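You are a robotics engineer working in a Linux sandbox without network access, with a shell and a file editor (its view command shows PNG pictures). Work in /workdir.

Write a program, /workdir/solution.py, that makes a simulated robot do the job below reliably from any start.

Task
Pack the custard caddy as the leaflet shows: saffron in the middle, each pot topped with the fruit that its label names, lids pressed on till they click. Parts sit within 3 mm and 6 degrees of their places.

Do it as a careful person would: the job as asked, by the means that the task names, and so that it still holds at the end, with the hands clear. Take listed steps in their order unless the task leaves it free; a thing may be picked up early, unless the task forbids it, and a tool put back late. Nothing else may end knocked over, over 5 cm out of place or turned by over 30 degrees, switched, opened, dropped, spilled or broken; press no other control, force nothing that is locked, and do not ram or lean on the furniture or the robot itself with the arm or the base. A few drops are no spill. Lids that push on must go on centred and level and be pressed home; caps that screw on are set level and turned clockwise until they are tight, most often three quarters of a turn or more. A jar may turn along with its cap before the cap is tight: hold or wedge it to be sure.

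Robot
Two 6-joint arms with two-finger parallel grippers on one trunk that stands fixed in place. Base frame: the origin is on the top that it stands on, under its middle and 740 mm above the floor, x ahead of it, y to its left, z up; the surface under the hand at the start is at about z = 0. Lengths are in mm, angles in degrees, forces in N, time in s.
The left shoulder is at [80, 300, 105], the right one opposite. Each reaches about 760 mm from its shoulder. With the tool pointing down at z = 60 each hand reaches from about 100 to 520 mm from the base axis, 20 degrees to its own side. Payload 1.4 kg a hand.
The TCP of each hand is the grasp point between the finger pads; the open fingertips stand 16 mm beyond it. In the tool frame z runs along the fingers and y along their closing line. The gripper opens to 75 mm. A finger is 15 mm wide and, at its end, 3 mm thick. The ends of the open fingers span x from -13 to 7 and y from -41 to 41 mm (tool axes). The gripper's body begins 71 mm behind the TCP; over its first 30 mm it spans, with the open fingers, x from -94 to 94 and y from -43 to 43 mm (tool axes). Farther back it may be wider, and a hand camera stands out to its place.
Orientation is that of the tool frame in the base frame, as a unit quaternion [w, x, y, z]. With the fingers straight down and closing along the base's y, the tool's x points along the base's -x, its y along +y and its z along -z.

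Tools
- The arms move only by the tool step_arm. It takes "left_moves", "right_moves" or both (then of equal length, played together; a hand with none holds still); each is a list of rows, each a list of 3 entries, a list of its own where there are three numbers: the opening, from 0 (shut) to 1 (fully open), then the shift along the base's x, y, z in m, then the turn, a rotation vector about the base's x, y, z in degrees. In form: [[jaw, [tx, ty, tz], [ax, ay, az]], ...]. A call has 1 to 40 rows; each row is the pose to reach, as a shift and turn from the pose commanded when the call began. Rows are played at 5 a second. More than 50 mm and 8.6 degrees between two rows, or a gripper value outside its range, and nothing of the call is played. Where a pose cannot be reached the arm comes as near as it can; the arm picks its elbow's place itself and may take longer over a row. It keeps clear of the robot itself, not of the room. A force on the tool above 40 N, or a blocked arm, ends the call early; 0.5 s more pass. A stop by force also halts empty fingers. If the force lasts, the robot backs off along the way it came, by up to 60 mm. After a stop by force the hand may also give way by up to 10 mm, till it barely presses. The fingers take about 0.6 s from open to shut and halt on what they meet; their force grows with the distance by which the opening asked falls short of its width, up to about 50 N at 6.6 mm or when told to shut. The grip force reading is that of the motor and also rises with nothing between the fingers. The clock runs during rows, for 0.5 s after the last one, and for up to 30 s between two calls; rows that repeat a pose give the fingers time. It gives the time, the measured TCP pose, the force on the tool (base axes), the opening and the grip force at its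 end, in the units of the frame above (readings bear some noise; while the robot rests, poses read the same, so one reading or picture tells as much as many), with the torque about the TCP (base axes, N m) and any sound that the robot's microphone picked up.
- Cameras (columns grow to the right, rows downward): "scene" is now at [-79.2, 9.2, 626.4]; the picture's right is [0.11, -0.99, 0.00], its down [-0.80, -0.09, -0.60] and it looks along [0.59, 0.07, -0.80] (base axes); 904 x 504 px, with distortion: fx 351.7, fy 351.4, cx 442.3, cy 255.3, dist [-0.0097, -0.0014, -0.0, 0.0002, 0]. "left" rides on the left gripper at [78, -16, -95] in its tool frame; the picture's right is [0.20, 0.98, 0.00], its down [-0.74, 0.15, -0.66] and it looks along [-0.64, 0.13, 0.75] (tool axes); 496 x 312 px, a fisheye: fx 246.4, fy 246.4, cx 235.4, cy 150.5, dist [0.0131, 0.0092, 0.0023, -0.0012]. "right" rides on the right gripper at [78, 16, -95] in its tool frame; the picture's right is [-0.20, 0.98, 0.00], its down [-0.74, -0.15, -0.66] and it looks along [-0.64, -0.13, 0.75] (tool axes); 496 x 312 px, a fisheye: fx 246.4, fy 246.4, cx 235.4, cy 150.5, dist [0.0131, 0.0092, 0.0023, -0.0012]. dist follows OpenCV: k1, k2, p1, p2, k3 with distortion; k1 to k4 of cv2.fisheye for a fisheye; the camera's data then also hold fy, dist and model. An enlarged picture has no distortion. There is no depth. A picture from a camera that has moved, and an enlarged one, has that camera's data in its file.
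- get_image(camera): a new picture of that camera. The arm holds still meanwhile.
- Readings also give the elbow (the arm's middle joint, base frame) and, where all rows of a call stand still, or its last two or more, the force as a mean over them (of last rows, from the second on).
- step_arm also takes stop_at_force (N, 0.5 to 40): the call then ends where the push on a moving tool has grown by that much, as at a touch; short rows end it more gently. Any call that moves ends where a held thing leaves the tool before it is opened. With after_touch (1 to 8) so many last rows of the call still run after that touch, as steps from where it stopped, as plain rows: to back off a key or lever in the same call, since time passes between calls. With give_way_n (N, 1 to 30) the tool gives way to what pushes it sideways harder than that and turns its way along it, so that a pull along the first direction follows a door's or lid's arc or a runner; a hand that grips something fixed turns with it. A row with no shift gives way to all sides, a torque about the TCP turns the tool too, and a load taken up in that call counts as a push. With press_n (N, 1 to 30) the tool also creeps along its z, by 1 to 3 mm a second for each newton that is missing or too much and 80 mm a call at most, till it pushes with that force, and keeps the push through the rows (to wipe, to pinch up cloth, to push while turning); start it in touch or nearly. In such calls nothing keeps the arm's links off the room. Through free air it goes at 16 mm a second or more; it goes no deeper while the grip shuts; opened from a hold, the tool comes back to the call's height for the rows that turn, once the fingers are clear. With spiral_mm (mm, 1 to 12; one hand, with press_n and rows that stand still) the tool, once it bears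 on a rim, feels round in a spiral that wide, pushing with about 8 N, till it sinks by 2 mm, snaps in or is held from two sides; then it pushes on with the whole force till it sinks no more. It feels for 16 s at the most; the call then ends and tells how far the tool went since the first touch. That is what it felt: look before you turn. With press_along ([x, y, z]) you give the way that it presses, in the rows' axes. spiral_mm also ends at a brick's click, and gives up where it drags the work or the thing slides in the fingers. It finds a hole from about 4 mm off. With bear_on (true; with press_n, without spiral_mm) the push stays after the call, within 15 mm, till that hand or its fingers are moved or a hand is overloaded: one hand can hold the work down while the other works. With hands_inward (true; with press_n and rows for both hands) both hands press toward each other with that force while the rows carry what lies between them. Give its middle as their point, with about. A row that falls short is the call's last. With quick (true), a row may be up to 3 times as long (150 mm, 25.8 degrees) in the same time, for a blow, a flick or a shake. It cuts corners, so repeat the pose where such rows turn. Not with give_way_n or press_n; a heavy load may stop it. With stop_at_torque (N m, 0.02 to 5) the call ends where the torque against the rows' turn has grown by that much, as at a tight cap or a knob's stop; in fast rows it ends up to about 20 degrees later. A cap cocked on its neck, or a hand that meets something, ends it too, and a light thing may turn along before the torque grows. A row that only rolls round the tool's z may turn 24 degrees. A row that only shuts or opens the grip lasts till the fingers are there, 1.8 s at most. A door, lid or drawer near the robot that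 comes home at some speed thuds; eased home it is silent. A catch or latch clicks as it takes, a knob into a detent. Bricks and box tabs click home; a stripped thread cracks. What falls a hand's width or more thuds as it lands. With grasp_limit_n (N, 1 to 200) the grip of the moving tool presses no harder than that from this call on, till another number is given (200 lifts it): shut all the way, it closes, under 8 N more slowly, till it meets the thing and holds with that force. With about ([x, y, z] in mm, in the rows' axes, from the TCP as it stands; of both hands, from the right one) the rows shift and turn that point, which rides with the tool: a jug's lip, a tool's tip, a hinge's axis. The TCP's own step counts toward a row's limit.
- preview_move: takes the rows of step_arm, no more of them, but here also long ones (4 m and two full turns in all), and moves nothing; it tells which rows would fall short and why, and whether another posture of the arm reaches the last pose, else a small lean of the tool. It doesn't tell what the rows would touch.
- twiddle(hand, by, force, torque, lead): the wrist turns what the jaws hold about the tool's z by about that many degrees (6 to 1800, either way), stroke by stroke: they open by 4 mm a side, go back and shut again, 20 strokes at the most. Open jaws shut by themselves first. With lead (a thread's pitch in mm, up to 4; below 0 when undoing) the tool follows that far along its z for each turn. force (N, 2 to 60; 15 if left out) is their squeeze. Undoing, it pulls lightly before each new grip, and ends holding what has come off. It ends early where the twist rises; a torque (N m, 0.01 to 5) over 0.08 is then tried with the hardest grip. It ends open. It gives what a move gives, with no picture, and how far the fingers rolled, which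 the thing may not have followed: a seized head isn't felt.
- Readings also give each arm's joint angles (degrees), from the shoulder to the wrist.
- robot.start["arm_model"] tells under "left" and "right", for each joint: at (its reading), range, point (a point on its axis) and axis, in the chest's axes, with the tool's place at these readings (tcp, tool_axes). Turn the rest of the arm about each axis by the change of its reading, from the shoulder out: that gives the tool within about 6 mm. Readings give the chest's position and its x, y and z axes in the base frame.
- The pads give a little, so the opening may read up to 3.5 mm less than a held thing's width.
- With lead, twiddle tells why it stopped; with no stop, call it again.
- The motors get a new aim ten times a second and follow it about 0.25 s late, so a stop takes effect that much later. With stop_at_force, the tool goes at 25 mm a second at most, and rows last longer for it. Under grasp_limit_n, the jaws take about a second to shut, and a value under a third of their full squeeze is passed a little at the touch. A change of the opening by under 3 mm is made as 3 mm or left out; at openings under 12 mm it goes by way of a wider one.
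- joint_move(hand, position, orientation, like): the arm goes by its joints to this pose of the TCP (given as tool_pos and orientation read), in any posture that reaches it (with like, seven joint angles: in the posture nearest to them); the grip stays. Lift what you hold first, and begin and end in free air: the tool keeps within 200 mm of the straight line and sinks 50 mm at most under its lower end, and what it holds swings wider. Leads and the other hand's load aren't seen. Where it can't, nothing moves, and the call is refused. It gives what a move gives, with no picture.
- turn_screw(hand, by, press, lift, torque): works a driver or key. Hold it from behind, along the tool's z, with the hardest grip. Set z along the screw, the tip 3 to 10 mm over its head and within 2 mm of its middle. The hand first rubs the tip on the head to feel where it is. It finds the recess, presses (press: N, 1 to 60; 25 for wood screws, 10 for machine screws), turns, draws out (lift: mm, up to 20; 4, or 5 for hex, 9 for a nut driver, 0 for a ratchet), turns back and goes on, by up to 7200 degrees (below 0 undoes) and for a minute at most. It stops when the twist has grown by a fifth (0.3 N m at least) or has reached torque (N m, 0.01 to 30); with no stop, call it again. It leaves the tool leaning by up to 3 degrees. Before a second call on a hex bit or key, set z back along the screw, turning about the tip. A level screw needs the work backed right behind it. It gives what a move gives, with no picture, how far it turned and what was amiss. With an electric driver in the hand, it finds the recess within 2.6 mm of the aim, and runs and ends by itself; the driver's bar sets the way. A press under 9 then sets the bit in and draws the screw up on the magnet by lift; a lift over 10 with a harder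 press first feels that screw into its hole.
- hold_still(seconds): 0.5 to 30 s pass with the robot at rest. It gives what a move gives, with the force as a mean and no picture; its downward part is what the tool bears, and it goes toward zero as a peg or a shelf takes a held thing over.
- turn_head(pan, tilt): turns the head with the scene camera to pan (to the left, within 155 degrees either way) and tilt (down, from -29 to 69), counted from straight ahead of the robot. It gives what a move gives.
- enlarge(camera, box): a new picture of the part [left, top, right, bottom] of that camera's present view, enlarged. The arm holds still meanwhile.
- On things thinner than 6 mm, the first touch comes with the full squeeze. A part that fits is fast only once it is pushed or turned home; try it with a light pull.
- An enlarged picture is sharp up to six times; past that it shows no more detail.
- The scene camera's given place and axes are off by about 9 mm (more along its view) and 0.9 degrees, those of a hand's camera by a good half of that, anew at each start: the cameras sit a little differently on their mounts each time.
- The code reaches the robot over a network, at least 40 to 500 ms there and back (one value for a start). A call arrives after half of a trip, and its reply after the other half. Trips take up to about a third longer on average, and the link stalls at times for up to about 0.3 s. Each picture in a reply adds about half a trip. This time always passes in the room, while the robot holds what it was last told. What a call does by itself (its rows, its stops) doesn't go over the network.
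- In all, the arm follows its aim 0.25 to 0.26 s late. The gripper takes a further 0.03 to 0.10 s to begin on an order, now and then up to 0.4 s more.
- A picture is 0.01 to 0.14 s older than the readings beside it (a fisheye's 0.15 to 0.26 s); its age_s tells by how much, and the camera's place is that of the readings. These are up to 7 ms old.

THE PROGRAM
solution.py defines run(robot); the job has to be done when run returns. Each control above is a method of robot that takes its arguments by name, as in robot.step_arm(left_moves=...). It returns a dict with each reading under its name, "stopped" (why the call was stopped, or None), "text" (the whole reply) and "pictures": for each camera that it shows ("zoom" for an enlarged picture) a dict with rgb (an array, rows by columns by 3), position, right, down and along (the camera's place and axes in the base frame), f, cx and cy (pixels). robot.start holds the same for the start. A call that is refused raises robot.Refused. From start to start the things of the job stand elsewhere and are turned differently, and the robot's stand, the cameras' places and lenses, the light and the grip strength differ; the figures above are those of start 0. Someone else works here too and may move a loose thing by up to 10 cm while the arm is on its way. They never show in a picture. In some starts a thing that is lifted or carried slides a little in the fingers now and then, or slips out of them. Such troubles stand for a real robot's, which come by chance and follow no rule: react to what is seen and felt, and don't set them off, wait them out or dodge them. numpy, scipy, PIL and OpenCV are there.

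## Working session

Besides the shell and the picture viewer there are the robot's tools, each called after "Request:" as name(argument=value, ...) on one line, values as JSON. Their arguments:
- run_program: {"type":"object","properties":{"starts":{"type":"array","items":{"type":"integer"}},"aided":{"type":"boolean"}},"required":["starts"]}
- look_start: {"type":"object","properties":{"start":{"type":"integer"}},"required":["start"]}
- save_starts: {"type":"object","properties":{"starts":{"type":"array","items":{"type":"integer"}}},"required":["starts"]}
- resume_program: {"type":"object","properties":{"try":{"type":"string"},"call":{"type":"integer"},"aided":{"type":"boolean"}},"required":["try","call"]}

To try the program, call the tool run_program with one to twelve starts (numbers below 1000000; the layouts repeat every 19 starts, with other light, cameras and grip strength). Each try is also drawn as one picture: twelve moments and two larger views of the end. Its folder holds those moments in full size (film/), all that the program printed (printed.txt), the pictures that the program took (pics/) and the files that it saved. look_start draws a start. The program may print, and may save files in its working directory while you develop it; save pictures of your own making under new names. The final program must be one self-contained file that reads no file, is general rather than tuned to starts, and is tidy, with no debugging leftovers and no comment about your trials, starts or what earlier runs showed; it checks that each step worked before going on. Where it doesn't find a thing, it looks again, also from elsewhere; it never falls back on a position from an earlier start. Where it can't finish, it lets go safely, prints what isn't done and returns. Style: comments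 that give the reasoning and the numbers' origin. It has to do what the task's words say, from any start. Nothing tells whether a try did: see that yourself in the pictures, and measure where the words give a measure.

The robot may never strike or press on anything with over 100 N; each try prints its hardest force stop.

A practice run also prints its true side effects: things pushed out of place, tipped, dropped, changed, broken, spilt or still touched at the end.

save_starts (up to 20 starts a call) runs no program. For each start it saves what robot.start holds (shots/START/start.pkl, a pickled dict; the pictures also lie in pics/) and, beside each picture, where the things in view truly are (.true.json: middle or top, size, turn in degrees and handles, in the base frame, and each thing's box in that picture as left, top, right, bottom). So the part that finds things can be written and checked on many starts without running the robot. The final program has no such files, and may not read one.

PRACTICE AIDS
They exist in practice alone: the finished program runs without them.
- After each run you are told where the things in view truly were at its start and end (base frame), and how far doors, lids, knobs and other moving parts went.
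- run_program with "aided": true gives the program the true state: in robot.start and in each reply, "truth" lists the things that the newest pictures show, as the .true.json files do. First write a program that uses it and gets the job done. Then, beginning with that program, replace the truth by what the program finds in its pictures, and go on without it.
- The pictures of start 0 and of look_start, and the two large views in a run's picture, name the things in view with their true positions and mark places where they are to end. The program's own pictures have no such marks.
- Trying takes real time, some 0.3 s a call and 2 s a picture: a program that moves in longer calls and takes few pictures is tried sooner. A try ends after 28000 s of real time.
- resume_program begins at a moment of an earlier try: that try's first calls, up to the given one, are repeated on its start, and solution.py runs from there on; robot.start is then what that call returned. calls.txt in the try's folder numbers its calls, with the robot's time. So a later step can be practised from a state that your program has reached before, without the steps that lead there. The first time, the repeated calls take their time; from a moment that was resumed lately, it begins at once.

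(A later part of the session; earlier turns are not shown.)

```bash
cd /workdir && cat src/90_job.py
```

```text
# ---------------------------------------------------------------------------
# The job.
# ---------------------------------------------------------------------------

FRUITS = {"apple": APPLE, "banana": BANANA, "strawberry": STRAWBERRY, "grape": GRAPE}
# The leaflet draws the apple's skin and the strawberry's tip toward the caddy's +y, and the banana seeds up.
TURNED_AS_DRAWN = (APPLE, STRAWBERRY)
NEEDED = {TIN: 1, POT: 4, LID: 4, **{fruit: 1 for fruit in FRUITS.values()}}
# The leaflet's steps, in its order.
STAGES = [[(TIN, "middle")], [(POT, well) for well in WELLS],
          [(FRUITS[well], well) for well in WELLS], [(LID, well) for well in WELLS]]
# How far a part may sit beside its place (mm).
TOLERANCE = 3.0
# The robot itself ends a call at 40 N.
PRESS_FORCES = (12, 17, 21, 24, 27, 30, 33, 36)


def log(*a):
    pass


class Load:
    """A thing in the fingers. `grasp` is its pose in the tool's frame, `taken` that at the grip."""

    def __init__(self, thing, hold, grasp, opening):
        self.thing, self.hold, self.grasp, self.taken, self.opening = thing, hold, grasp, grasp, opening


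class Job:
    def __init__(self, robot):
        self.robot, self.head = robot, None
        self.arms = [Arm(robot, "left"), Arm(robot, "right")]
        self.caddy, self.fixed, self.loose, self.packed = None, ROBOT_PARTS, [], {}
        self.bumps, self.silent, self.handled = [], set(), None
        # A picture with nothing usable in it shows up as a failed computation.
        self.troubles = (Trouble, robot.Refused, ValueError, IndexError, ArithmeticError, cv2.error)

    # --- what is where ---

    def around(self, *without):
        things = self.fixed + self.loose + [self.caddy] + list(self.packed.values())
        return [t for t in things if t is not None and t not in without]

    @property
    def boards(self):
        return [t for t in self.fixed if t.shape is Board]

    def caddy_shape(self):
        return Caddy([well for part, well in self.packed if part in (TIN, POT)])

    def seat(self, part, well):
        return self.caddy.pose @ seat_in_caddy(part, well)

    def near_seat(self, thing, well):
        return norm(thing.pose[:3, 3] - self.seat(thing.shape, well)[:3, 3]) < 5

    def over_caddy(self, thing):
        return Caddy.solid.beside(self.caddy.own(thing.middle)) < 1

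    def move_caddy(self, T):
        for thing in filter(self.over_caddy, self.loose):
            thing.pose = T @ inv(self.caddy.pose) @ thing.pose
        self.caddy = Thing(Caddy, T)
        for (part, well), thing in self.packed.items():
            thing.pose = self.seat(part, well)

    def hide_packed(self, view):
        for thing in self.packed.values():
            view.hide(thing.outline, 1.5)
        return view

    def missing(self, part):
        return NEEDED.get(part, 1) - sum(thing.shape is part for thing in self.around())

    def sweep(self, view, margin):
        """Adds the missing parts that a top view shows beside the known things."""
        for thing in self.around(*ROBOT_PARTS, *self.boards):
            view.hide(thing.cloud, margin)
        self.loose += find_large(POT, self.missing(POT), view, custard_map(view), self.boards)
        self.loose += find_small(list(filter(self.missing, (TIN, *FRUITS.values(), LEMON))), view, self.boards)
        self.loose += find_large(LID, self.missing(LID), view, lid_map(view), self.boards)

    def survey(self):
        """Finds everything anew with the scene camera; only what is known to lie on the caddy is kept."""
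        self.head = self.head or Head(self.robot)
        tiles = self.head.tiles()
        self.move_caddy(self.head.find_caddy(tiles, self.caddy_shape(), [self.caddy.pose] if self.caddy else []))
        view = self.head.overview(tiles)
        leaflet = find_leaflet(view, self.caddy.pose)
        for thing in leaflet:
            view.hide(thing.cloud, 6)
        self.fixed = ROBOT_PARTS + leaflet + find_boards(view)
        self.loose = list(filter(self.over_caddy, self.loose))
        self.sweep(view, 2)
        # Of two things that touch in the picture, the second shows once the first is known.
        if any(map(self.missing, NEEDED)):
            self.sweep(view, 2)
        log("survey", self)

    def scan(self, arm, place, radius, distances, earlier=(), sought=None):
        """A View of a place from above, less the known things.

        A part may lie on the caddy and its pots, though. These are shown unless a pot is still
        to come, for which they would be mistaken.
        """
        self.look_down_on(arm, place, distances, earlier)
        if Caddy.solid.beside(self.caddy.own(place)) < 30:
            self.follow_caddy(arm)
        wide, view = arm.look(place + ring(300, 0)), arm.look(place + ring(radius, 0))
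        wide.hide(self.caddy.cloud)
        view.plain, view.white = False, wide.white
        pots = [thing for thing in self.packed.values() if thing.shape is POT]
        view.screens = [self.caddy] + pots * (len(pots) == len(WELLS))
        for thing in self.around(*ROBOT_PARTS, *self.boards, *view.screens, sought):
            view.hide(thing.outline, 2)
        return view

    @property
    def supports(self):
        return self.boards + [self.caddy] + list(self.packed.values())

    def pinpoint(self, thing):
        """Measures a find from two sides, however it may lie. A false one doesn't fit both views in one place."""
        part, arm, views, pairs = thing.shape, self.arms[int(thing.middle[1] < 0)], [], []
        for _ in range(2):
            views.append(self.scan(arm, thing.middle, 70, [220, 260], views, thing))
        for view, other in (views, views[::-1]):
            as_found = fit(part, thing.pose, view, part.leeway(thing.pose, 5, 10), tries=3)
            for first in [as_found] + hunt(part, view, thing.middle, 24, self.supports, 200)[:25]:
                # The other view mostly tells how far away it is.
                second = fit(part, first.pose, other, part.leeway(first.pose, (1.5, 1.5, 5), 5, view.camera[:3, :3]))
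                both = np.sqrt(merit(view, part, first) * merit(other, part, second))
                # It can't lie in anything. It seldom lies higher up, on another loose thing.
                sunk = lift_needed(part, second.pose, self.supports)
                pairs.append((both / (1 + max(sunk - 5, 0) / 10 + np.clip(-sunk - 6, 0, 20) / 100), second.pose))
        value, T = max(pairs, key=lambda pair: pair[0])
        log("pinpoint", views, thing, value, T)
        thing.pose = T
        # True parts come to 0.4 or more, false ones to 0.3 at most.
        if value < 0.34:
            self.loose.remove(thing)

    def pinpoint_new(self, known):
        for thing in [t for t in self.loose if t.shape in NEEDED]:
            if not any(other.shape is thing.shape and norm(other.middle - thing.middle) < 12 for other in known):
                self.pinpoint(thing)

    def search(self):
        """Seeks what is missing with the hands' cameras: where it was last, on the caddy, then all over the table."""
        places = [self.handled.middle] if self.handled else []
        places += [self.caddy.middle + side * Y for side in (-20, 20)]
        places += [np.array([x, y, 0]) for y, x in zip(*grid([-90, -290, -490, 90, 290, 490], [230, 450]))]
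        for place in places:
            if not any(map(self.missing, NEEDED)):
                break
            arm = self.arms[int(place[1] < self.caddy.middle[1])]
            view, known = self.scan(arm, place * [1, 1, 0] + 30 * UP, 160, [300, 340]), list(self.loose)
            self.sweep(top_view([view]), 8)
            log("search", self, view)
            self.pinpoint_new(known)
            for part in filter(self.missing, NEEDED):
                tried = []
                for found in hunt(part, view, place, 130, self.supports, 1200 if part is LID else 400):
                    thing = Thing(part, found.pose)
                    if len(tried) == 3 or merit(view, part, found) < 0.2 or not self.missing(part):
                        break
                    if all(norm(thing.middle - middle) > 25 for middle in tried):
                        log("fallen", view, thing, found, place)
                        tried.append(thing.middle)
                        self.loose.append(thing)
                        self.pinpoint(thing)

    def sight_caddy(self, arm, shift, turn, tries=2):
        """The caddy as this arm's camera sees it now, past what is packed and what is held."""
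        T = self.caddy.pose
        view = self.hide_packed(arm.look(place_of(T, block((-110, -115, CADDY_TOP), (110, 110, CADDY_TOP + 0.1), 30))))
        for thing in self.loose:
            view.hide(thing.outline, 1.5)
        # Before its calibration an arm can be 45 mm out.
        for guesses in (T, shifted(T, np.vstack([ring(8 + 2 * shift, 0, 6), ring(12 + 4 * shift, 0, 10)]))):
            found = fit(self.caddy_shape(), guesses, view, freedom(shift, turn, lever=view.eye - T[:3, 3]), tries)
            log("caddy", view, self.caddy_shape(), found, T)
            if found.score > 0.45:
                return found.pose
        raise Trouble("the caddy isn't where it was")

    def follow_caddy(self, arm):
        """Takes the caddy to be where the hand sees it, so that the arm's own errors cancel."""
        self.move_caddy(self.sight_caddy(arm, 2, 0.6))

    def calibrate(self, arm):
        """Finds the camera's place from the fingers, and the arm's errors from eight views of the caddy."""
        view = arm.look(place_of(arm.tool, finger_points(arm.opening)[:72]))
        view.camera, view.hidden = np.eye(4), 0 * view.hidden
        guess = inv(arm.model.mount)
        fingers = fit(Fingers(arm.opening), guess, view, freedom(6, 0.5, lever=-guess[:3, 3]), tries=4)
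        sightings = []
        while len(sightings) < 8:
            tools = outlooks(arm.model, self.caddy.middle, [240, 320], self.around(), 39)
            tools = tools[tools[:, 2, 3] > 130]
            joints = arm.model.joints_for(tools)
            # Each view is as unlike the earlier ones as can be; the inner joints count for more.
            novelty = [norm((joints - q) * [2, 1.5, 1.5, 1, 1, 0.5]) for q, _ in sightings]
            self.travel(arm, tools[np.argmax(np.min(novelty, 0) if novelty else arm.model.slack(tools))])
            seen = self.sight_caddy(arm, *((8, 3, 4) if len(sightings) < 2 else (3, 0.8)))
            sightings.append((arm.q, self.caddy.pose @ inv(seen) @ arm.camera))
            arm.model = arm.model.calibrated(sightings, fingers if fingers.score > 0.5 else None)
        arm.calibrated = True
        log("calibrated", arm, fingers, sightings)

    # --- getting about ---

    def check(self, arm, went_through):
        """After a move: the load is still there, and nothing stopped the arm."""
        load = arm.load
        if load:
            load.thing.pose = arm.tool @ load.grasp
            if arm.opening < load.opening - 6 or (arm.lost_hold and not went_through):
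                # Fingers that haven't shut may still cradle it, so they go on as if they held it.
                load.opening = arm.opening
                if arm.opening < 3:
                    arm.load = None
                    self.loose.remove(load.thing)
                log("slip", arm, load)
                raise Trouble("the %s slipped in the fingers" % load.thing.shape.name)
        if not went_through:
            raise Trouble("the %s arm was stopped: %s" % (arm.side, arm.reply["stopped"] or "something is in its way"))

    def go(self, arm, joints):
        points, held = hand_points(max(arm.jaw, arm.opening), arm.model.mount), arm.load and arm.load.thing
        if held:
            points = np.vstack([points, place_of(arm.load.grasp, held.shape.solid.cloud)])
        path = way_between(arm.model, arm.q, joints, points, self.around(held))
        if path is None:
            raise Trouble("the %s arm finds no free way" % arm.side)
        self.check(arm, arm.follow(path, CARRY_PACE if held else FREE_PACE))

    def travel(self, arm, tool):
        for other in self.arms:
            if other is not arm:
                self.park(other)
        self.go(arm, arm.model.joints_for(tool))

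    def park(self, arm):
        if abs(arm.q - REST[arm.side]).max() > 4 * DEG:
            self.go(arm, REST[arm.side])

    # --- measuring parts with a hand's camera ---

    def look_at(self, arm, thing, margin):
        """A close View. The hand's shadow spoils the hues, so any change of colour counts as an edge."""
        view = arm.look(thing.middle + BALL * (norm(thing.shape.solid.half[1:]) + margin))
        view.plain, view.screens = False, [self.caddy] if thing.pose[2, 3] < CADDY_TOP + 30 else []
        opaque = self.boards + [other for other in self.packed.values() if other.shape in (TIN, POT)]
        view.screens += [other for other in opaque if other.shape.solid.beside(other.own(thing.middle)) > 0]
        return view

    def inspect(self, arm, thing, wide, any_way_round=True):
        """Measures a loose thing, searching more widely if it has to. Its height is known the better over the caddy."""
        part, (height, doubt) = thing.shape, (0.5, 0.03) if self.over_caddy(thing) else (2.0, None)
        view = self.look_at(arm, thing, 22 if wide else 8)
        guesses = thing.pose[None]
        if wide and any_way_round and not self.over_caddy(thing):
            rests = part.rests[:1] if part.spins and tilt_of(thing.pose) < 45 * DEG else part.rests
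            guesses = np.concatenate([guesses, resting_guesses(part, view, thing.middle, self.boards, rests)])
            view.plain = True
        shift, turn = (4, 8) if wide else (1.5, 3)
        fits = [fit(part, T, view, part.lying_leeway(T, shift, turn, height), 2, doubt) for T in guesses]
        found = max(fits, key=lambda f: f.score * f.shown
                    + (tip_merit(view, f.pose, thing.pose) if part is STRAWBERRY else 0))
        log("inspect", view, part, found, thing.pose)
        if found.is_real(view) and (wide or found.score > 0.45):
            # The banana slice's outline is the same either way up; only a good look at a face tells which it is.
            other_way = part is BANANA and found.pose[:3, 2] @ thing.pose[:3, 2] < -0.5
            thing.pose = turned_over(found.pose) if other_way else found.pose
            if part is BANANA and wide and any_way_round and found.score > 0.55:
                view.screens = self.around(thing)
                thing.pose = seeds_on_top(view, thing.pose)
                log("seeds", thing.pose[:3, 2].round(2).tolist())
        elif not wide:
            self.inspect(arm, thing, True, False)
        else:
            self.loose.remove(thing)
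            raise Trouble("the %s isn't where it was" % part.name)

    def check_grasp(self, arm):
        """Measures how the held part sits in the fingers: as it did before, unless it is seen to have slid."""
        load, part = arm.load, arm.load.thing.shape
< truncated lines 291-460 >
...         return self.caddy.pose @ over_seat @ inv(load.grasp)

        self.check(arm, arm.glide(shifted(tool(), UP)))
        self.check(arm, self.home_in(arm, lambda: self.follow_caddy(arm), tool, 0.9))
        log("down", arm, tool(), drop)
        self.let_go(arm)

    def insert(self, arm, well, any_spin):
        """Brings the load over its seat, aims from two heights, lowers it and lets go."""
        load, part = arm.load, arm.load.thing.shape
        seat = inv(self.caddy.pose) @ self.leaving_pose(arm, Goal(self.seat(part, well), any_spin, True))
        # How far above its seat the part first meets something. A lid has to pass over the fruit, too.
        entry = {TIN: WELL_DEPTH, POT: WELL_DEPTH, LID: RIM - SHOULDER}.get(part, RIM - CUSTARD_TOP)
        hover = entry + (34 if part is LID else 15)

        def tool(height):
            return shifted(self.caddy.pose @ seat, height * UP) @ inv(load.grasp)

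        def aim():
            self.check_grasp(arm)
            self.follow_caddy(arm)
            self.leaving_pose(arm, Goal(self.caddy.pose @ seat, False, True))

        self.travel(arm, tool(hover))
        for _ in range(3):
            aim()
            self.check(arm, arm.glide(tool(entry + 4)))
            aim()
            if part in FRUITS.values():
                self.lay_fruit(arm, seat)
                break
            self.check(arm, arm.settle(tool(entry + 3), 1.0))
            log("above", arm, tool(entry + 3), "")
            self.check(arm, arm.glide(tool(load.hold.drop)))
            log("down", arm, tool(load.hold.drop), "")
            low_enough = tool(min(entry - 2, 5))[2, 3]
            if arm.tool[2, 3] > low_enough and not arm.strained:
                # Far out, the joints' friction may swallow the last millimetres.
                self.check(arm, arm.glide(tool(load.hold.drop)))
                log("down", arm, tool(load.hold.drop), "again")
            if arm.tool[2, 3] < low_enough:
                self.let_go(arm)
                break
            self.check(arm, arm.rise(entry + 10))
        else:
            raise Trouble("the %s won't go in" % part.name)
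        self.check(arm, arm.rise(LIFT))

    def look_down_on(self, arm, point, distances, earlier=(), facing=0 * UP):
        """Takes the hand to where it sees a point from as high above as it can.

        It keeps 35 degrees off any earlier views, and off the plane of a face with the given normal.
        Where there is no room at these distances, it looks from farther away.
        """
        for farther in (0, 60, 120):
            tools = outlooks(arm.model, point, np.add(distances, farther), self.around(), 20, 20 * DEG)
            if len(tools):
                break
        if len(tools):
            sights = unit((tools @ arm.model.mount)[:, :3, 3] - point)
            worth = np.arcsin(sights[:, 2]) - 0.15 * norm(step_between(arm.tool, tools)[:, 3:])
            worth += 3 * np.minimum(abs(sights @ facing), 35 * DEG)
            for view in earlier:
                worth += 3 * np.minimum(norm(sights - unit(view.eye - point)), 35 * DEG)
            self.travel(arm, tools[np.argmax(worth)])

    def sits_right(self, arm, thing, well, allowed):
        """Is a part down and level, within `allowed` of its seat? None if it isn't seen there."""
        part = thing.shape
        self.follow_caddy(arm)
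        seat = self.seat(part, well)
        guess = standing(*seat[:3, 3], yaw_of(thing.pose))
        view = self.look_at(arm, Thing(part, guess), 12)
        if part in FRUITS.values():
            # It lies at a known height, which tells its distance better than its size does.
            found = fit(part, guess, view, part.leeway(guess, (2, 2, 0.3), (1, 1, 12)), tries=4, doubt=0.03)
            # One that has rolled to the pot's wall would pass for a poorly lit one in the middle unless sought there.
            guesses = shifted(guess, np.vstack([0 * UP, ring(7, 2, 6)]))
            astray = fit(part, guesses, view, lambda T: part.leeway(T, 3.5, 12))
        else:
            found = fit(part, guess, view, part.leeway(guess, (0.6, 0.6, 1.5), 0.7), tries=3)
            astray = fit(part, guess, view, part.leeway(guess, 3.5, 7), tries=5)
        log("slid", found.score, astray.score)
        found = astray if astray.score > found.score + 0.1 else found
        log("placed", view, part, found, guess)
        if not found.is_real(view):
            return None
        thing.pose = found.pose
        offset = thing.middle - place_of(seat, part.solid.middle)
        return bool(norm(offset[:2]) <= allowed and offset[2] <= 4 and tilt_of(inv(seat) @ found.pose) <= 5 * DEG)

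    def press(self, arm, lid):
        """Presses a lid with the shut fingers' tips on the middle of its top; true if it has clicked."""
        axes = tool_axes(*grid(HEADINGS * DEG, np.arange(-30, 46, 7.5) * DEG))
        # A leaning finger touches with the lower corner of its tip.
        corner = np.where(axes[:, 2, :1] < -0.05, 6, np.where(axes[:, 2, :1] > 0.05, -7, 0)) * X + FINGERTIP * UP
        tools = pose(axes, place_of(lid.pose, 2 * LID.solid.middle) - (axes @ corner[..., None])[..., 0])
        cost = effort(arm.model, tools, 0, self.around(lid), strict=False)
        tool = tools[np.argmin(cost + norm(step_between(arm.tool, tools)[:, 3:]))]
        self.travel(arm, shifted(tool, 14 * UP))
        arm.set_jaw(0, grasp_limit_n=10)
        arm.settle(shifted(tool, 5 * UP), 1.5)
        self.check(arm, arm.glide(tool))
        log("above", arm, tool, "")
        arm.press(PRESS_FORCES)
        log("pressed", arm.clicked, arm.reply["stopped"] or "")
        self.check(arm, arm.rise(LIFT + 15))
        return any(a.clicked for a in self.arms)

    def finish(self, arm, thing, well, refusals):
        """Checks a part that was left at its seat, and presses it if it's a lid. Is it home?"""
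        part, allowed = thing.shape, TOLERANCE
        if part in FRUITS.values():
            # The error in measuring is kept back, less of it with each try; the other parts' seats centre them.
            allowed -= max(1.0 - 0.2 * refusals, 0.3)
            self.look_down_on(arm, place_of(self.seat(part, well), part.solid.middle), [170, 200])
        if part is LID and any(a.clicked for a in self.arms):
            # It has caught as it was set on, so it needs no look, only the press.
            thing.pose = self.seat(part, well)
        elif not self.sits_right(arm, thing, well, allowed):
            return False
        if part in TURNED_AS_DRAWN and not refusals:
            # A heading is measured to about a degree. A wrong one earns a second laying, but no third.
            return abs(yaw_of(inv(self.seat(part, well)) @ thing.pose)) < 5 * DEG
        if part is not LID or self.press(arm, thing) or self.press(arm, thing):
            self.silent.discard(well)
            return True
        # A lid that stays silent is set on anew once; after that it is left, and reported at the end.
        again = well in self.silent
        self.silent.add(well)
        return again

    def pack(self, part, well):
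        """Brings a part to its seat; false if none of its kind can be gripped as things stand."""
        refusals = 0
        for _ in range(8):
            things = [t for t in self.loose if t.shape is part]
            choices = [(self.plan(t, well), t) for t in list(filter(self.over_caddy, things)) or things]
            if not choices:
                raise Trouble("no %s is in sight" % part.name)
            move, thing = min(choices, key=lambda c: c[0].cost)
            self.handled = thing
            if move.cost == np.inf:
                return False
            log("plan", part, well, move, thing)
            move = self.approach(thing, well, move)
            if move.cost == np.inf:
                continue
            # Seen from this side, a part may turn out to be at its seat already.
            home = self.near_seat(thing, well) and not refusals and self.finish(move.arm, thing, well, refusals)
            if not home:
                self.take(thing, move)
                if not move.goal.final:
                    self.set_down(move.arm, move.goal)
                    continue
                self.insert(move.arm, well, move.goal.any_spin)
                home = self.finish(move.arm, thing, well, refusals)
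            if home:
                self.count_in(thing, well)
                return True
            refusals += 1
        raise Trouble("the %s doesn't come to sit right" % part.name)

    def recheck(self):
        """Whatever went wrong may have shifted a part that has nothing packed on top of it yet."""
        for part, well in [step for stage in STAGES[2::-1] for step in stage if step in self.packed]:
            thing = self.packed[part, well]
            if any(w == well and other.middle[2] > thing.middle[2] for (_, w), other in self.packed.items()):
                continue
            column = thing.middle + np.arange(0, 80, 10)[:, None] * UP
            fallen = [other for other in self.loose if other.distance(column).min() < 8]
            if fallen:
                # It can't be seen now. A fruit counts as loose until whatever has hit it is cleared away.
                if part in FRUITS.values() and not self.near_seat(fallen[0], well):
                    self.loose.append(self.packed.pop((part, well)))
                continue
            arm = self.arms[int(thing.middle[1] < 0)]
            self.look_down_on(arm, thing.middle, [170, 200])
            self.loose.append(self.packed.pop((part, well)))
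            right = self.sits_right(arm, thing, well, TOLERANCE - 0.3)
            if right:
                self.count_in(thing, well)
            elif right is None:
                self.loose.remove(thing)

    def clear_away(self, thing, well):
        """Takes a part off the caddy that lies there before its turn; false if it can't be gripped."""
        self.handled = thing
        move = self.plan(thing, well)
        if move.cost < np.inf:
            log("plan", thing.shape, "aside", move, thing)
            move = self.approach(thing, well, move)
        if move.cost < np.inf:
            self.take(thing, move)
            self.put_aside(move.arm)
        return move.cost < np.inf

    def count_in(self, thing, well):
        self.loose.remove(thing)
        self.packed[thing.shape, well] = thing
        self.move_caddy(self.caddy.pose)
        for arm in self.arms:
            arm.clicked = False

    def stages(self):
        """What is left to do, stage by stage."""
        stages = [[step for step in stage if step not in self.packed] for stage in STAGES]
        return [stage for stage in stages if stage]

    def put_aside(self, arm):
        """Sets the load down on the nearest free spot that works, upright or else as it is held."""
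        thing = arm.load.thing
        rests, R = thing.shape.rests, thing.pose[:3, :3]
        levelled = least_turn(R @ rests[np.argmax(rests[:, 2] @ R[2]), 2], UP) @ R
        for attitude, any_spin in ((UPRIGHT, True), (levelled, False)):
            for spot in free_spots(self.around(thing), thing.middle):
                try:
                    return self.set_down(arm, Goal(resting(thing.shape, attitude, spot), any_spin))
                except Trouble:
                    if not arm.load:
                        raise
        self.lower_in_place(arm)

    def lower_in_place(self, arm):
        thing = arm.load.thing
        thing.pose = shifted(thing.pose, lift_needed(thing.shape, thing.pose, self.boards + [self.caddy]) * UP)
        arm.glide(thing.pose @ inv(arm.load.grasp), stop_at_force=8)
        self.let_go(arm)
        arm.rise(2 * LIFT)

    def withdraw(self, arm):
        """Takes a hand up clear of all things, and out of the way once it has set down what it holds."""
        if abs(arm.q - REST[arm.side]).max() > 4 * DEG:
            arm.rise(max(130 - arm.tool[2, 3], 0) + 1)
        if arm.load:
            self.check(arm, True)
            self.put_aside(arm)
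        self.park(arm)

    def clear_hands(self):
        for arm in self.arms:
            self.withdraw(arm)

    def pack_all(self):
        """Within a stage the wells farthest from the arm that usually serves come first, to save reaching over."""
        while self.stages():
            stage, *later = self.stages()
            foot = FOOT["left" if stage[0][0] is POT else "right"]
            stage.sort(key=lambda step: -norm((self.seat(*step)[:3, 3] - foot)[:2]))
            strays = [(thing, well) for steps in later for part, well in steps for thing in self.loose
                      if thing.shape is part and self.over_caddy(thing)
                      and not any(self.near_seat(thing, other) for other in WELLS)]
            if not (any(self.clear_away(*stray) for stray in strays) or any(self.pack(*step) for step in stage)):
                self.nudge(self.handled)
                raise Trouble("the %s can't be gripped where it lies" % self.handled.shape.name)

    def work(self):
        """Starts afresh from a new survey after any trouble, for as long as that brings the job on."""
        fruitless = 0
        while fruitless < 6:
            done = len(self.packed)
            try:
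                self.clear_hands()
                # Nothing is taken for granted about the thing that gave the trouble.
                known = self.loose = [thing for thing in self.loose if thing is not self.handled]
                self.survey()
                for arm in self.arms:
                    if not arm.calibrated:
                        self.calibrate(arm)
                self.pinpoint_new(known if self.handled else self.loose)
                self.search()
                self.recheck()
                self.search()
                self.pack_all()
                self.clear_hands()
                return
            except self.troubles as trouble:
                log("TROUBLE", trouble)
                print("Starting afresh: %s." % trouble)
                fruitless = 0 if len(self.packed) > done else fruitless + 1
        self.give_up()

    def give_up(self):
        """Leaves nothing in the hands, and the hands out of the way if they can get there."""
        for arm in self.arms:
            for step in (self.put_aside, self.lower_in_place, self.withdraw):
                try:
                    if arm.load or step == self.withdraw:
                        step(arm)
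                except self.troubles as trouble:
                    print("While giving up: %s." % trouble)

    def report(self):
        left = ["the %s at the %s well" % (part.name, well) for stage in self.stages() for part, well in stage]
        left += ["the click of the %s pot's lid" % well for well in sorted(self.silent)]
        print("Not done: %s." % ", ".join(left) if left else "The caddy is packed.")


def run(robot):
    job = Job(robot)
    job.work()
    job.report()
```

```bash
cd /workdir && sed -n 286,462p src/90_job.py
```

```text
            raise Trouble("the %s isn't where it was" % part.name)

    def check_grasp(self, arm):
        """Measures how the held part sits in the fingers: as it did before, unless it is seen to have slid."""
        load, part = arm.load, arm.load.thing.shape
        view = self.look_at(arm, load.thing, 7)
        guess, axes = arm.tool @ load.taken, arm.tool[:3, :3]
        shape = part
        if part in (BANANA, LID):
            shape = Squeezed(part, load.taken[1, :3], min((arm.opening + 0.5) / load.hold.width, 1))
        found = fit(shape, guess, view, part.leeway(guess, (0.7, 0.7, 0.7), (1, 2.5, 1.5), axes), tries=2)
        slid = fit(shape, guess, view, part.leeway(guess, (3, 1.5, 5), (2, 8, 4), axes), tries=4)
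        log("slid", found.score, slid.score)
        if slid.score > found.score + 0.1 and slid.is_real(view):
            found, load.taken = slid, inv(arm.tool) @ slid.pose
        log("in hand", view, part, found, guess, shape)
        if not found.is_real(view):
            raise Trouble("the %s doesn't sit in the fingers as it should" % part.name)
        load.thing.pose, load.grasp = found.pose, inv(arm.tool) @ found.pose

    def home_in(self, arm, look, wanted, within):
        """Corrects until a picture from that very place agrees as well; false if the hand is blocked."""
        for _ in range(4):
            if not arm.settle(wanted(), within):
                return False
            look()
            if arm.miss(wanted()) < 1.3 * within:
                break
        return True

    # --- taking a part ---

    def plan(self, thing, well):
        """The first hold that can be made to work, keeping off places where the fingers were stopped if it can."""
        part = thing.shape
        for bumps in [self.bumps] + [[]] * bool(self.bumps):
            for hold in HOLDS[part]:
                for any_spin in (False, True) if part in TURNED_AS_DRAWN else (True,):
                    goal = Goal(self.seat(part, well), any_spin, True)
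                    move = plan(self.arms, thing, hold, goal, self.around(thing) + bumps)
                    if move.cost < np.inf:
                        return move
        return move

    def approach(self, thing, well, move):
        """Looks at a thing from the planned side and thinks again, until the plan stands."""
        if thing.shape is STRAWBERRY or (thing.shape is BANANA and abs(thing.pose[2, 2]) < 0.7):
            # The hand that comes for them may see neither the berry's leaves nor a face of a slice on edge.
            self.look_down_on(move.arm, thing.middle, [170, 200], facing=thing.pose[:3, 2])
            self.inspect(move.arm, thing, True)
            move = self.plan(thing, well)
        for _ in range(3):
            arm = move.arm
            if move.cost == np.inf:
                break
            arm.open_to(*move.hold.opening_for(move.grip))
            tools = np.array([backed(thing.pose @ move.grip, d) for d in np.linspace(LOOK_FAR, LOOK_NEAR, 5)])
            room = clearance(tools, hand_points(arm.jaw, arm.model.mount), self.around(thing))
            room = np.minimum(room, own_room(arm.model, tools, hand_points(arm.jaw, arm.model.mount)))
            self.travel(arm, next(iter(tools[(arm.model.slack(tools) > 0) & (room > 5)]), tools[-1]))
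            self.inspect(arm, thing, True)
            move = self.plan(thing, well)
            if move.arm is arm and norm(step_between(arm.tool, thing.pose @ move.grip)[3:]) < 30 * DEG:
                break
        return move

    def grip(self, arm, thing, hold):
        """Shuts the fingers, which pushes the part to the middle between them."""
        arm.set_jaw(0, grasp_limit_n=hold.force)
        log("gripped", arm, thing)
        if not -7 < arm.opening - hold.width < 4:
            arm.set_jaw(hold.width + hold.play)
            raise Trouble("the fingers missed the %s" % thing.shape.name)
        grasp = inv(arm.tool) @ thing.pose
        arm.load = Load(thing, hold, shifted(grasp, -Y * place_of(grasp, hold.height * UP)[1]), arm.opening)

    def take(self, thing, move):
        arm, hold, part = move.arm, move.hold, thing.shape
        planned = inv(pose(p=thing.middle)) @ thing.pose @ move.grip

        def tool():
            # A round fruit's heading is only roughly seen, so the hand keeps to the planned one.
            return shifted(planned, thing.middle) if part.rolls else thing.pose @ move.grip

        def look():
            self.inspect(arm, thing, False)

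        arm.open_to(*hold.opening_for(move.grip))
        self.travel(arm, backed(tool(), LOOK_NEAR))
        if self.over_caddy(thing):
            self.follow_caddy(arm)
        look()
        # Aim with the fingertips just short of the part, so that the last stretch is a short one.
        overlap = FINGERTIP - place_of(inv(move.grip), part.hull.cloud)[:, 2].min()
        if not (arm.settle(backed(tool(), min(overlap + 4, LOOK_NEAR)), 1.5 if hold is HOLDS[part][0] else 1.0)
                and arm.glide(tool()) and not (arm.strained and arm.miss(tool()) > 4)
                and self.home_in(arm, look, tool, 1.8)):
            tips = [(0, side * (arm.opening / 2 + 2), FINGERTIP) for side in (-1, 1)]
            self.bumps += [Thing(Bump, arm.tool @ pose(p=tip)) for tip in tips]
            # Drawn together, fingers that were pushed against something come free without carrying it off.
            arm.set_jaw(hold.width + 3, grasp_limit_n=6)
            raise Trouble("something is in the fingers' way at the %s" % part.name)
        log("before grip", arm, tool(), thing)
        self.grip(arm, thing, hold)
        self.check(arm, arm.rise(LIFT))
        self.check_grasp(arm)
        self.bumps = []

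    def nudge(self, thing):
        """Pushes a thing that is too hemmed in for a grip toward free room."""
        found = way_to_nudge(self.arms, thing, self.around(thing))
        log("nudge", found and (found[0].side, found[2]))
        if found:
            arm, tool, push = found
            beside = shifted(tool, -thing.middle)
            self.travel(arm, shifted(tool, LIFT * UP))
            if self.over_caddy(thing):
                self.follow_caddy(arm)
            self.inspect(arm, thing, False)
            arm.set_jaw(0, grasp_limit_n=10)
            tool = shifted(beside, thing.middle)
            if arm.settle(shifted(tool, (LIFT - 15) * UP), 1.0) and arm.glide(tool) and arm.miss(tool) < 4:
                arm.glide(shifted(tool, push), stop_at_force=6)

    # --- leaving it ---

    def leaving_pose(self, arm, goal):
        T = way_to_leave(arm.model, arm.load, goal, self.around(arm.load.thing))
        if T is None:
            raise Trouble("the %s can't be put there from this grip" % arm.load.thing.shape.name)
        return T

    def let_go(self, arm):
        """Fingers that can't open freely are wedged, and would carry the work off: they try higher up."""
        load = arm.load
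        for _ in range(3):
            arm.set_jaw(max(load.opening, load.hold.width) + load.hold.play)
            log("opened", arm.opening - arm.jaw)
            if arm.opening > arm.jaw - 1.2:
                break
            arm.set_jaw(0)
            arm.rise(4)
        else:
            arm.set_jaw(load.hold.width + 2)
        arm.load = None

    def set_down(self, arm, goal):
        load, T = arm.load, self.leaving_pose(arm, goal)
        self.travel(arm, shifted(T, 25 * UP) @ inv(load.grasp))
        # If it meets the table early and slides in the fingers, it is down all the same.
        flat_slice = load.thing.shape is BANANA and abs(T[2, 2]) > 0.8
        arm.glide(shifted(T, 2.5 * UP * flat_slice) @ inv(load.grasp))
        self.let_go(arm)
        load.thing.pose = goal.pose if load.thing.shape.spins or tilt_of(inv(goal.pose) @ T) > DEG else T
        self.check(arm, arm.rise(LIFT))

    def release_height(self, load, seat):
        """The least at which the opened fingers miss the pot even if the hand sinks by 2.5 mm.

        A round fruit that fell even that far would roll, so it is always let go at its lowest.
        """
        heights = load.hold.drop + np.arange(0, 8, 0.5)
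        tools = shifted(seat, (heights - 2.5)[:, None] * UP) @ inv(load.grasp)
        clear = clearance(tools, finger_points(load.hold.width + load.hold.play), self.packed.values()) > 1
        return heights[0 if load.thing.shape.rolls else np.argmax(clear) if clear.any() else -1]

    def lay_fruit(self, arm, seat):
        """Nothing guides a fruit, so the aim is checked by a picture at the very height at which it is let go."""
        load = arm.load
        drop = self.release_height(load, self.caddy.pose @ seat)
        # The apple's weight lies toward its skin, and as it lands it slides that way by an eighth of its fall.
        over_seat = seat @ pose(p=drop * (UP - Y / 8 * (load.thing.shape is APPLE)))

        def tool():
            return self.caddy.pose @ over_seat @ inv(load.grasp)

        self.check(arm, arm.glide(shifted(tool(), UP)))
```

```bash
cd /workdir && cat src/50_robot.py
```

```text
# ---------------------------------------------------------------------------
# The robot's controls, in terms of true poses.
# ---------------------------------------------------------------------------

FULL_OPENING = 75.0
# Row lengths, a row lasting 0.2 s: well under the limits of 50 mm and 8.6 degrees.
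FREE_PACE, CARRY_PACE, SLOW_PACE = (36.0, 7 * DEG), (20.0, 4 * DEG), (7.0, 2 * DEG)
# How far each joint trails its command when crept to and fro, less a fifth against overshoot.
FRICTION = np.array([0.12, 0.4, 0.4, 0.28, 0.2, 0.12]) * DEG
# How stiffly the motors hold their joints (N m a radian), from the give under a known push.
STIFFNESS = np.array([80, 80, 80, 15, 15, 15])
# Lids click at about this force (N).
CLICK_FORCE = 21
# Joint angles that draw an arm up and out of the scene camera's view of the table.
REST = {"left": np.array([20, -25, -10, 80, 0, 0]) * DEG,
        "right": np.array([-20, -25, -10, 80, 0, 0]) * DEG}


def camera_pose(picture):
    axes = np.stack([picture["right"], picture["down"], picture["along"]], 1)
    return pose(Rotation.from_matrix(axes).as_matrix(), picture["position"])


def tool_reading(reply, side):
    w, x, y, z = reply[side + "_orientation"]
    return pose(Rotation.from_quat([x, y, z, w]).as_matrix(), reply[side + "_tool_pos"])


class Lens:
    """Takes enlarged pictures of given points with one of the cameras."""

    def __init__(self, robot, name):
        given = robot.start["pictures"][name]
        self.robot, self.name, self.fisheye = robot, name, given.get("model") == "fisheye"
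        self.f, self.centre = given["f"], np.array([given["cx"], given["cy"]])
        self.size = np.array(np.shape(given["rgb"])[1::-1])

    def pixels(self, camera, points):
        """Where points lie in the plain picture; its slight distortion doesn't matter here."""
        local = place_of(inv(camera), points)
        if self.fisheye:
            angle = np.arctan2(norm(local[..., :2]), local[..., 2])
            return self.centre + self.f * angle[..., None] * unit(local[..., :2])
        return self.centre + self.f * local[..., :2] / np.maximum(local[..., 2:], 1.0)

    def sees(self, camera, points):
        pixels = self.pixels(camera, points)
        return np.all((pixels > 0) & (pixels < self.size), -1)

    def enlarge(self, low, high):
        low = np.clip(low, 0, self.size - 40)
        box = [float(v) for v in (*low, *np.clip(high, low + 40, self.size))]
        return self.robot.enlarge(camera=self.name, box=box)["pictures"]["zoom"]

    def picture(self, camera, points):
        pixels = self.pixels(camera, points)
        return self.enlarge(pixels.min(0), pixels.max(0))


def straight(A, B):
    """Poses from A to B, close enough together to stand for the line."""
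    step = step_between(A, B)
    count = 2 + int(max(norm(step[:3]) / 8, norm(step[3:]) / (2 * DEG)))
    return moved(A, np.linspace(0, 1, count)[:, None] * step)


class Arm:
    """One arm, its gripper and its camera.

    Every move is given as a change from the last reading. The command's lead over the reading
    is thereby carried along, and nothing has to be known about it after a stop.
    """

    def __init__(self, robot, side):
        self.robot, self.side, self.lens = robot, side, Lens(robot, side)
        mount = inv(tool_reading(robot.start, side)) @ camera_pose(robot.start["pictures"][side])
        self.model = ArmModel(side, mount)
        self.jaw, self.lead = FULL_OPENING, 0 * FRICTION
        self.calibrated, self.load, self.clicked = False, None, False
        self.note(robot.start)

    def note(self, reply):
        self.reply = reply
        self.q = self.read = self.model.joints_read(tool_reading(reply, self.side))
        self.opening = reply[self.side + "_gripper_width"]
        self.lost_hold = "left the tool" in str(reply.get("stopped"))
        self.clicked |= any(word in str(reply.get("heard")) for word in ("snap", "click"))

    @property
    def tool(self):
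        return self.model.tool_at(self.q)

    @property
    def camera(self):
        return self.tool @ self.model.mount

    @property
    def strained(self):
        """In free air the force reads under 6 N, which is the joints' friction."""
        return norm(self.reply[self.side + "_force"]) > 7.5

    def send(self, steps, jaws=None, **options):
        """Plays rows; true if they ran to their end."""
        rows = [[float(jaw / FULL_OPENING), (s[:3] / 1000).tolist(), (s[3:] / DEG).tolist()]
                for jaw, s in zip(jaws or [self.jaw] * len(steps), steps)]
        self.note(self.robot.step_arm(**{self.side + "_moves": rows}, **options))
        return not self.reply["stopped"] and "out of reach" not in self.reply["text"]

    def play(self, rows, boost=3.0, **options):
        """Goes through rows of joint readings. Each joint is led by `boost` times its move, up to its friction."""
        leads = [self.lead]
        for change in np.diff(np.vstack([self.q, rows]), axis=0):
            leads.append(np.clip(leads[-1] + boost * change, -FRICTION, FRICTION))
        aims = self.model.reading_at(np.vstack([self.q, rows]) + leads)
        # Twenty rows turn the tool by less than half a turn, which a rotation vector can hold.
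        # The last one is repeated, so that the arm is at rest for readings and pictures.
        for k in range(0, len(rows), 20):
            part = aims[k + 1:k + 21]
            if not self.send(step_between(aims[k], np.concatenate([part, part[-1:]])), **options):
                self.lead = 0 * FRICTION
                return False
        self.lead = np.clip(leads[-1] + rows[-1] - self.q, -FRICTION, FRICTION)
        return True

    def follow(self, joints, pace, **options):
        """Goes along a path of joint readings, starting and ending softly."""
        joints = np.vstack([self.q, joints])
        poses = self.model.reading_at(joints)
        steps = step_between(poses[:-1], poses[1:])
        length = np.cumsum(np.maximum(norm(steps[:, :3]) / pace[0], norm(steps[:, 3:]) / pace[1]))
        count = int(np.ceil(length[-1])) + 1
        speeds = np.r_[0.5, np.ones(max(count - 2, 0)), 0.5]
        at = np.cumsum(speeds) / speeds.sum() * length[-1]
        return self.play(np.stack([np.interp(at, np.r_[0, length], q) for q in joints.T], 1), **options)

    def glide(self, tool, pace=SLOW_PACE, **options):
        """Moves the tool along a straight line."""
        return self.follow(self.model.joints_for(straight(self.tool, tool)[1:]), pace, **options)

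    def miss(self, tool):
        """How far the tool is from a pose; height counts by half, a degree as a millimetre."""
        step = step_between(self.tool, tool)
        return max(norm(step[:3] * (1, 1, 0.5)), norm(step[3:]) / DEG)

    def settle(self, tool, within):
        """Corrects until the reading agrees, each move erring anew by about 1 mm; false if blocked.

        The later ones get less lead, or they would swing to and fro. Corrections that take no
        effect add up. Friction swallows some of them; when a force builds up as well, something
        is in the way, and they are taken back.
        """
        swallowed = np.zeros(6)
        for boost in (3, 1.5, 1) + (0.5,) * 6:
            if self.miss(tool) < within:
                break
            if not self.glide(tool, boost=boost):
                return False
            swallowed += step_between(self.tool, tool)
            if norm(swallowed[:3]) > 6 and self.strained:
                self.send(-swallowed * [[0.5], [1], [1]])
                return False
        return True

    def press(self, forces):
        """Bears straight down with each force in turn, until a click has been heard.

        The wrist is softer than the shoulder, so a command straight into the work would push
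        askew. Instead each joint is led by just the angle that its share of the load takes up.
        """
        start, force = self.q, 0.0
        give = -step_between(forward(start), forward(start + 1e-4 * np.eye(6)))[:, 2] / 1e-4 / 1000 / STIFFNESS

        def ramp(first, last, rows):
            aims = self.model.reading_at(start + np.r_[np.linspace(first, last, rows), last, last][:, None] * give)
            return self.send(step_between(aims[0], aims[1:]))

        for more in forces:
            # After a stop the robot has let up by itself.
            if not ramp(force, more, 2 + int(more - force) // 3):
                return
            force = more
            if self.clicked and force >= CLICK_FORCE:
                break
        ramp(force, 0, 8)

    def rise(self, height):
        """Goes straight up, or as nearly so as the joints allow."""
        joints = self.model.joints_for(straight(self.tool, shifted(self.tool, height * UP))[1:])
        low, high = np.minimum(JOINT_LOW - 2 * DEG, self.q), np.maximum(JOINT_HIGH + 2 * DEG, self.q)
        return self.follow(np.clip(joints, low, high), SLOW_PACE)

    def set_jaw(self, opening, **options):
        """The command first gives up its lead, or the arm would creep after it by a millimetre or three."""
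        back = step_between(*self.model.reading_at(np.array([self.q + self.lead, self.q])))
        before, self.jaw, self.lead = self.jaw, float(np.clip(opening, 0, FULL_OPENING)), 0 * FRICTION
        self.send([back] * 4, [before] + [self.jaw] * 3, **options)

    def open_to(self, opening, within):
        """Sets the empty fingers, with no limit on their force: under one they would stop up to 1.7 mm out.

        Changes under 3 mm aren't made, so what error remains is taken out by way of a wider opening.
        """
        if abs(opening - self.jaw) > 3:
            self.set_jaw(opening, grasp_limit_n=200)
        if abs(self.opening - opening) > within:
            self.set_jaw(max(self.jaw, opening) + 4, grasp_limit_n=200)
            self.set_jaw(opening - (self.opening - self.jaw), grasp_limit_n=200)

    def look(self, points):
        """A View of these points with the fingers marked as hidden."""
        picture = self.lens.picture(self.camera, points)
        # The camera's place is a second reading of the arm, about as noisy as the first.
        self.q = (self.read + self.model.joints_read(camera_pose(picture) @ inv(self.model.given_mount))) / 2
        view = View(picture, self.camera)
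        for solid in Fingers(self.opening).solids:
            view.hide(place_of(self.tool, solid), 1.0)
        return view
```

```bash
cd /workdir && cat src/80_plan.py
```

```text
# ---------------------------------------------------------------------------
# Choosing a hand, a grip and where to set a part down. Costs have no unit; an
# easy carry costs about 4.
# ---------------------------------------------------------------------------

FINGERTIP = 16.5
# How far back from a grip the hand looks at a part, and how far it rises afterwards.
LOOK_FAR, LOOK_NEAR, LIFT = 95.0, 48.0, 40.0
RELAY_COST = 9.0
# How far a thing is pushed when it lies too close to others for a grip.
NUDGE = 15.0
HEADINGS, LEANS = np.arange(0, 360, 15), np.arange(-180, 180, 7.5)
# On the table a part may be let go this far from level (degrees): all of them then rock back.
TILTS = np.arange(-4, 5) * 7.5
# How far the fruits that can be dented give under a grip of 1 to 3 N.
SQUEEZE = {BANANA: 2.4, STRAWBERRY: 1.6}


def backed(tool, distance):
    return tool @ pose(p=-distance * UP)


def tilt_cost(degrees):
    return (degrees / 7.5) ** 2


def effort(model, tools, opening, things, taking=False, strict=True, least_room=1.2):
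    """A cost for each tool pose, infinite where the hand can't work.

    It grows with the lean of the hand, with the slope of the closing line, near the joints'
    limits and near other things. The hand leaves straight up; when `taking` it comes in along
    its fingers. Plans are `strict`, which leaves a reserve for how the grip turns out.
    """
    shape, tools = tools.shape[:-2], tools.reshape(-1, 4, 4)
    cost = np.full(len(tools), np.inf)
    lean, slope = np.pi - tilt_of(tools), abs(np.arcsin(tools[:, 2, 1]))
    k = np.flatnonzero((lean < (53 if strict else 65) * DEG) & (slope < 37 * DEG))
    if len(k):
        way = [tools[k], shifted(tools[k], 20 * UP), shifted(tools[k], LIFT * UP)]
        way = np.array(way + [backed(tools[k], d) for d in (20, LOOK_NEAR) if taking])
        slack = model.slack(way).min(0) + (0 if strict else 3 * DEG)
        k, way, slack = k[slack > 0], way[:, slack > 0], slack[slack > 0]
    if len(k):
        points = hand_points(opening, model.mount)
        room = np.minimum(clearance(way, points, things), own_room(model, way, points)).min(0)
        cost[k] = np.where(room > least_room, (lean[k] / (24 * DEG)) ** 2 + (slope[k] / (12 * DEG)) ** 2
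                           + 3 * np.exp(-slack / (7 * DEG)) + 8 * np.exp(-room / 3.5), np.inf)
    return cost.reshape(shape)


class Hold:
    """A way to hold a part, with its grips (tool poses in the part's frame) by heading and lean.

    The fingers close on `width` with `force`, around the point `height` up the part's axis,
    and their tips reach `reach` past it. They come in `spare` wider than the part, and open by
    `play` to let it go, `drop` above its seat.
    """

    def __init__(self, part, spare, raised, least_room, width, force, height, reach, play, drop, headings=HEADINGS):
        self.width, self.force, self.play, self.drop, self.least_room = width, force, play, drop, least_room
        self.part, self.height, self.opening = part, height, min(width + spare, FULL_OPENING)
        if part in SQUEEZE:
            # Under a limit the fingers shut in steps of 3 mm. A step that only grazes soft fruit is followed
            # by a double one, which dents it, so they start a whole number of steps from a firm hold.
            self.opening = width - SQUEEZE[part] + 3 * round((spare + SQUEEZE[part]) / 3)
        self.allowed = np.isin(HEADINGS, headings)
        axes = tool_axes(HEADINGS[:, None] * DEG, LEANS * DEG)
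        # From the side the part is gripped about its middle, from below as far past that.
        middle = part.solid.middle[2]
        point = (middle + (height + raised - middle) * np.cos(LEANS * DEG))[:, None] * UP
        self.grips = pose(axes, point - (FINGERTIP - reach) * axes[..., 2])

    def opening_for(self, grip):
        """How wide to come in for a grip, and how exactly. The berry's width depends on the side it is taken from."""
        if self.part not in SQUEEZE:
            return self.opening, 1.0
        return self.opening - self.width + np.ptp(self.part.hull.cloud @ grip[:3, 1]), 0.25

    def taking(self, model, T, things):
        cost = np.full(self.grips.shape[:2], np.inf)
        cost[self.allowed] = effort(model, T @ self.grips[self.allowed], self.opening, things,
                                    taking=True, least_room=self.least_room)
        return cost

    def leaving(self, model, goal, things):
        tools = shifted(goal.pose, self.drop * UP * goal.final) @ self.grips
        cost = effort(model, tools, self.width + self.play, things)
        if goal.any_spin:
            cost = np.broadcast_to(cost.min(0), cost.shape)
        if not goal.final:
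            cost = np.min([np.roll(cost, round(tilt / 7.5), 1) + tilt_cost(tilt) for tilt in TILTS], 0)
        return cost


def holds(part, *sizes):
    """The usual hold first; for tight places, fingers nearly shut, higher up, and at last brushing."""
    return [Hold(part, *fit_in, *sizes)
            for fit_in in ((20, 0, 1.2), (8, 0, 1.2), (8, 3, 1.2), (8, 6, 1.2), (6, 3, -1.5))]


# Soft fruit dents from 7 N on, and the fingers pass a low limit by up to 4.5 N as they touch, so it
# gets the lowest. At 15 N a lid goes 3 mm out of round. The apple is best taken by its flat ends;
# across, only friction holds it. Pots and tin are pushed a little past their seats, which the soft
# arm takes up. The banana slice is let go in the air: when it rubs on something, so light a grip
# reads as lost and the fingers bite again.
#                     width, force, height, reach, play, drop
HOLDS = {TIN: holds(TIN, 36, 20, 33, 7, 12, -1.5),
         POT: holds(POT, 56, 20, 37, 12, 12, -1.5),
         LID: holds(LID, 59, 4, 16, 10, 10, 2.5),
         BANANA: holds(BANANA, 29.3, 1, 10, 4.5, 4, 3.5),
         GRAPE: holds(GRAPE, 23, 1, 11, 5.5, 7, 1),
         STRAWBERRY: holds(STRAWBERRY, 31, 1, 14.5, 5.5, 4.5, 1),
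         APPLE: sorted(holds(APPLE, 36, 3, 11.5, 3, 6, 5, (90, 270)) + holds(APPLE, 22, 3, 7, 3, 7, 1.5, (0, 180)),
                       key=lambda hold: hold.least_room < 0)}


class Goal:
    """Where a part is to be left: its seat if `final`, else a stop on the way."""

    def __init__(self, T, any_spin, final=False):
        self.pose, self.any_spin, self.final = T, any_spin, final


class Move:
    """One carry; its cost includes that of the carries that have to follow."""

    def __init__(self, cost=np.inf, arm=None, hold=None, grip=None, goal=None):
        self.cost, self.arm, self.hold, self.grip, self.goal = cost, arm, hold, grip, goal

    def __lt__(self, other):
        return self.cost < other.cost


def free_spots(things, near):
    """A few flat places with room for a part and a hand, the nearest first."""
    x, y = grid(np.arange(180.0, 481, 15), np.arange(-480.0, 481, 15))
    spots, room = np.stack([x, y, 0 * x], 1), np.full(len(x), np.inf)
    for thing in things:
        if thing.shape is Board:
            beyond = Board.solid.beside(thing.own(spots))
            spots[beyond < 0, 2] = 2 * Board.solid.half[2]
            room = np.minimum(room, abs(beyond) + 20)
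        else:
            room = np.minimum(room, thing.distance(spots + 5 * UP))
    chosen = []
    for k in np.argsort(norm(spots - near) + 3 * np.maximum(75 - room, 0)):
        if room[k] > 52 and len(chosen) < 6 and all(norm(spots[k] - s) > 90 for s in chosen):
            chosen.append(spots[k])
    return chosen


def plan(arms, thing, hold, seat, things):
    """The best next Move that brings a thing to its seat, or nearer to that.

    Set down on the way, a part can be stood up, turned, gripped anew or handed to the other
    arm. Where it can't be stood up at once, it is first laid on its side in a better direction.
    """
    part, options = thing.shape, []

    def offer(goal, further):
        options.append((goal, [further + hold.leaving(arm.model, goal, things) for arm in arms]))

    def taking(T):
        return [hold.taking(arm.model, T, things) for arm in arms]

    def best(costs):
        totals = [(a + b, arm, goal) for goal, leaving in options for a, b, arm in zip(costs, leaving, arms)]
        total, arm, goal = min(totals, key=lambda t: t[0].min())
        return Move(total.min(), arm, hold, hold.grips.reshape(-1, 4, 4)[np.argmin(total)], goal)

    # Of grips that are about as good, the one nearest to how the hand stands is taken.
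    first = [cost + 0.5 * norm(step_between(arm.tool, thing.pose @ hold.grips)[..., 3:])
             for cost, arm in zip(taking(thing.pose), arms)]
    if np.min(first) == np.inf:
        return Move()
    offer(seat, 0.0)
    spots = free_spots(things, (thing.middle + 2 * seat.pose[:3, 3]) / 3)
    stages = [(UPRIGHT[None] if seat.any_spin else yaws(8), RELAY_COST + 3)]
    if tilt_of(thing.pose) > 45 * DEG:
        stages.append((yaws(8, ON_SIDE), np.inf))
    for attitudes, good_enough in stages:
        if best(first).cost < good_enough:
            break
        for stop in [T for spot in spots for T in resting(part, attitudes, spot)]:
            further = RELAY_COST + best(taking(stop)).cost
            if further + 1 < best(first).cost:
                offer(Goal(stop, seat.any_spin), further)
    return best(first)


def way_to_leave(model, load, goal, things):
    """The pose in which to leave a held part at a goal, given how it sits in the fingers."""
    part, hold = load.thing.shape, load.hold
    spins = np.arange(0, 360, 5) if goal.any_spin else np.array([0] if goal.final else [-10, 0, 10])
    poses, more = goal.pose @ pose(rot_about(UP, spins * DEG)), 0.0
    if not goal.final:
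        lowest = place_of(goal.pose, part.hull.cloud)[:, 2].min()
        spot = np.r_[place_of(goal.pose, part.solid.middle)[:2], lowest]
        closing = (poses @ inv(load.grasp))[:, :3, 1]
        poses = resting(part, rot(TILTS[:, None, None] * DEG * closing) @ poses[:, :3, :3], spot)
        more = tilt_cost(TILTS)[:, None]
    # If the fingers come down on the caddy a little early, the part slides in the rest of the way.
    tools = shifted(poses, max(hold.drop, 3) * UP * goal.final) @ inv(load.grasp)
    cost = more + effort(model, tools, hold.width + hold.play, things, strict=False, least_room=-1.5)
    return poses.reshape(-1, 4, 4)[np.argmin(cost)] if cost.min() < np.inf else None


def way_to_nudge(arms, thing, things):
    """An arm, a pose for its shut fingers behind a thing, and a level push that gives the thing more room."""
    cloud, best, least = thing.outline, None, np.inf
    pushes = ring(NUDGE, 0)
    rooms = clearances(pose(p=np.linspace(0, 1, 4)[:, None, None] * pushes), cloud, things)
    free = np.all(rooms > np.minimum(rooms[:, :1], 0) - 1.5, (0, 1))
    gains = np.sum(np.exp(-rooms[:, 0] / 10) - np.exp(-rooms[:, -1] / 10), 0)
    for push, gain in zip(pushes[free], gains[free]):
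        turn, lean = grid(np.arange(0, 360, 90) * DEG, np.arange(-30, 31, 15) * DEG)
        axes = tool_axes(np.arctan2(push[1], push[0]) + turn, lean)
        # Pushed low down a thing slides; higher up it may tip, but the fingers find room more easily.
        for share in (0.35, 0.6, 0.8):
            height = cloud[:, 2].min() + share * np.ptp(cloud[:, 2])
            behind = np.max((thing.middle - cloud[cloud[:, 2] > height - 4]) @ unit(push))
            tip = np.r_[thing.middle[:2], height] - (behind + 7) * unit(push)
            tools = pose(axes, tip - FINGERTIP * axes[..., 2])
            for arm in arms:
                cost = effort(arm.model, tools, 0, things + [thing], strict=False, least_room=0.5)
                cost += effort(arm.model, shifted(tools, 1.3 * push), 0, things, strict=False) + 8 * share - 15 * gain
                if cost.min() < least:
                    best, least = (arm, tools[np.argmin(cost)], 1.3 * push), cost.min()
    return best
```

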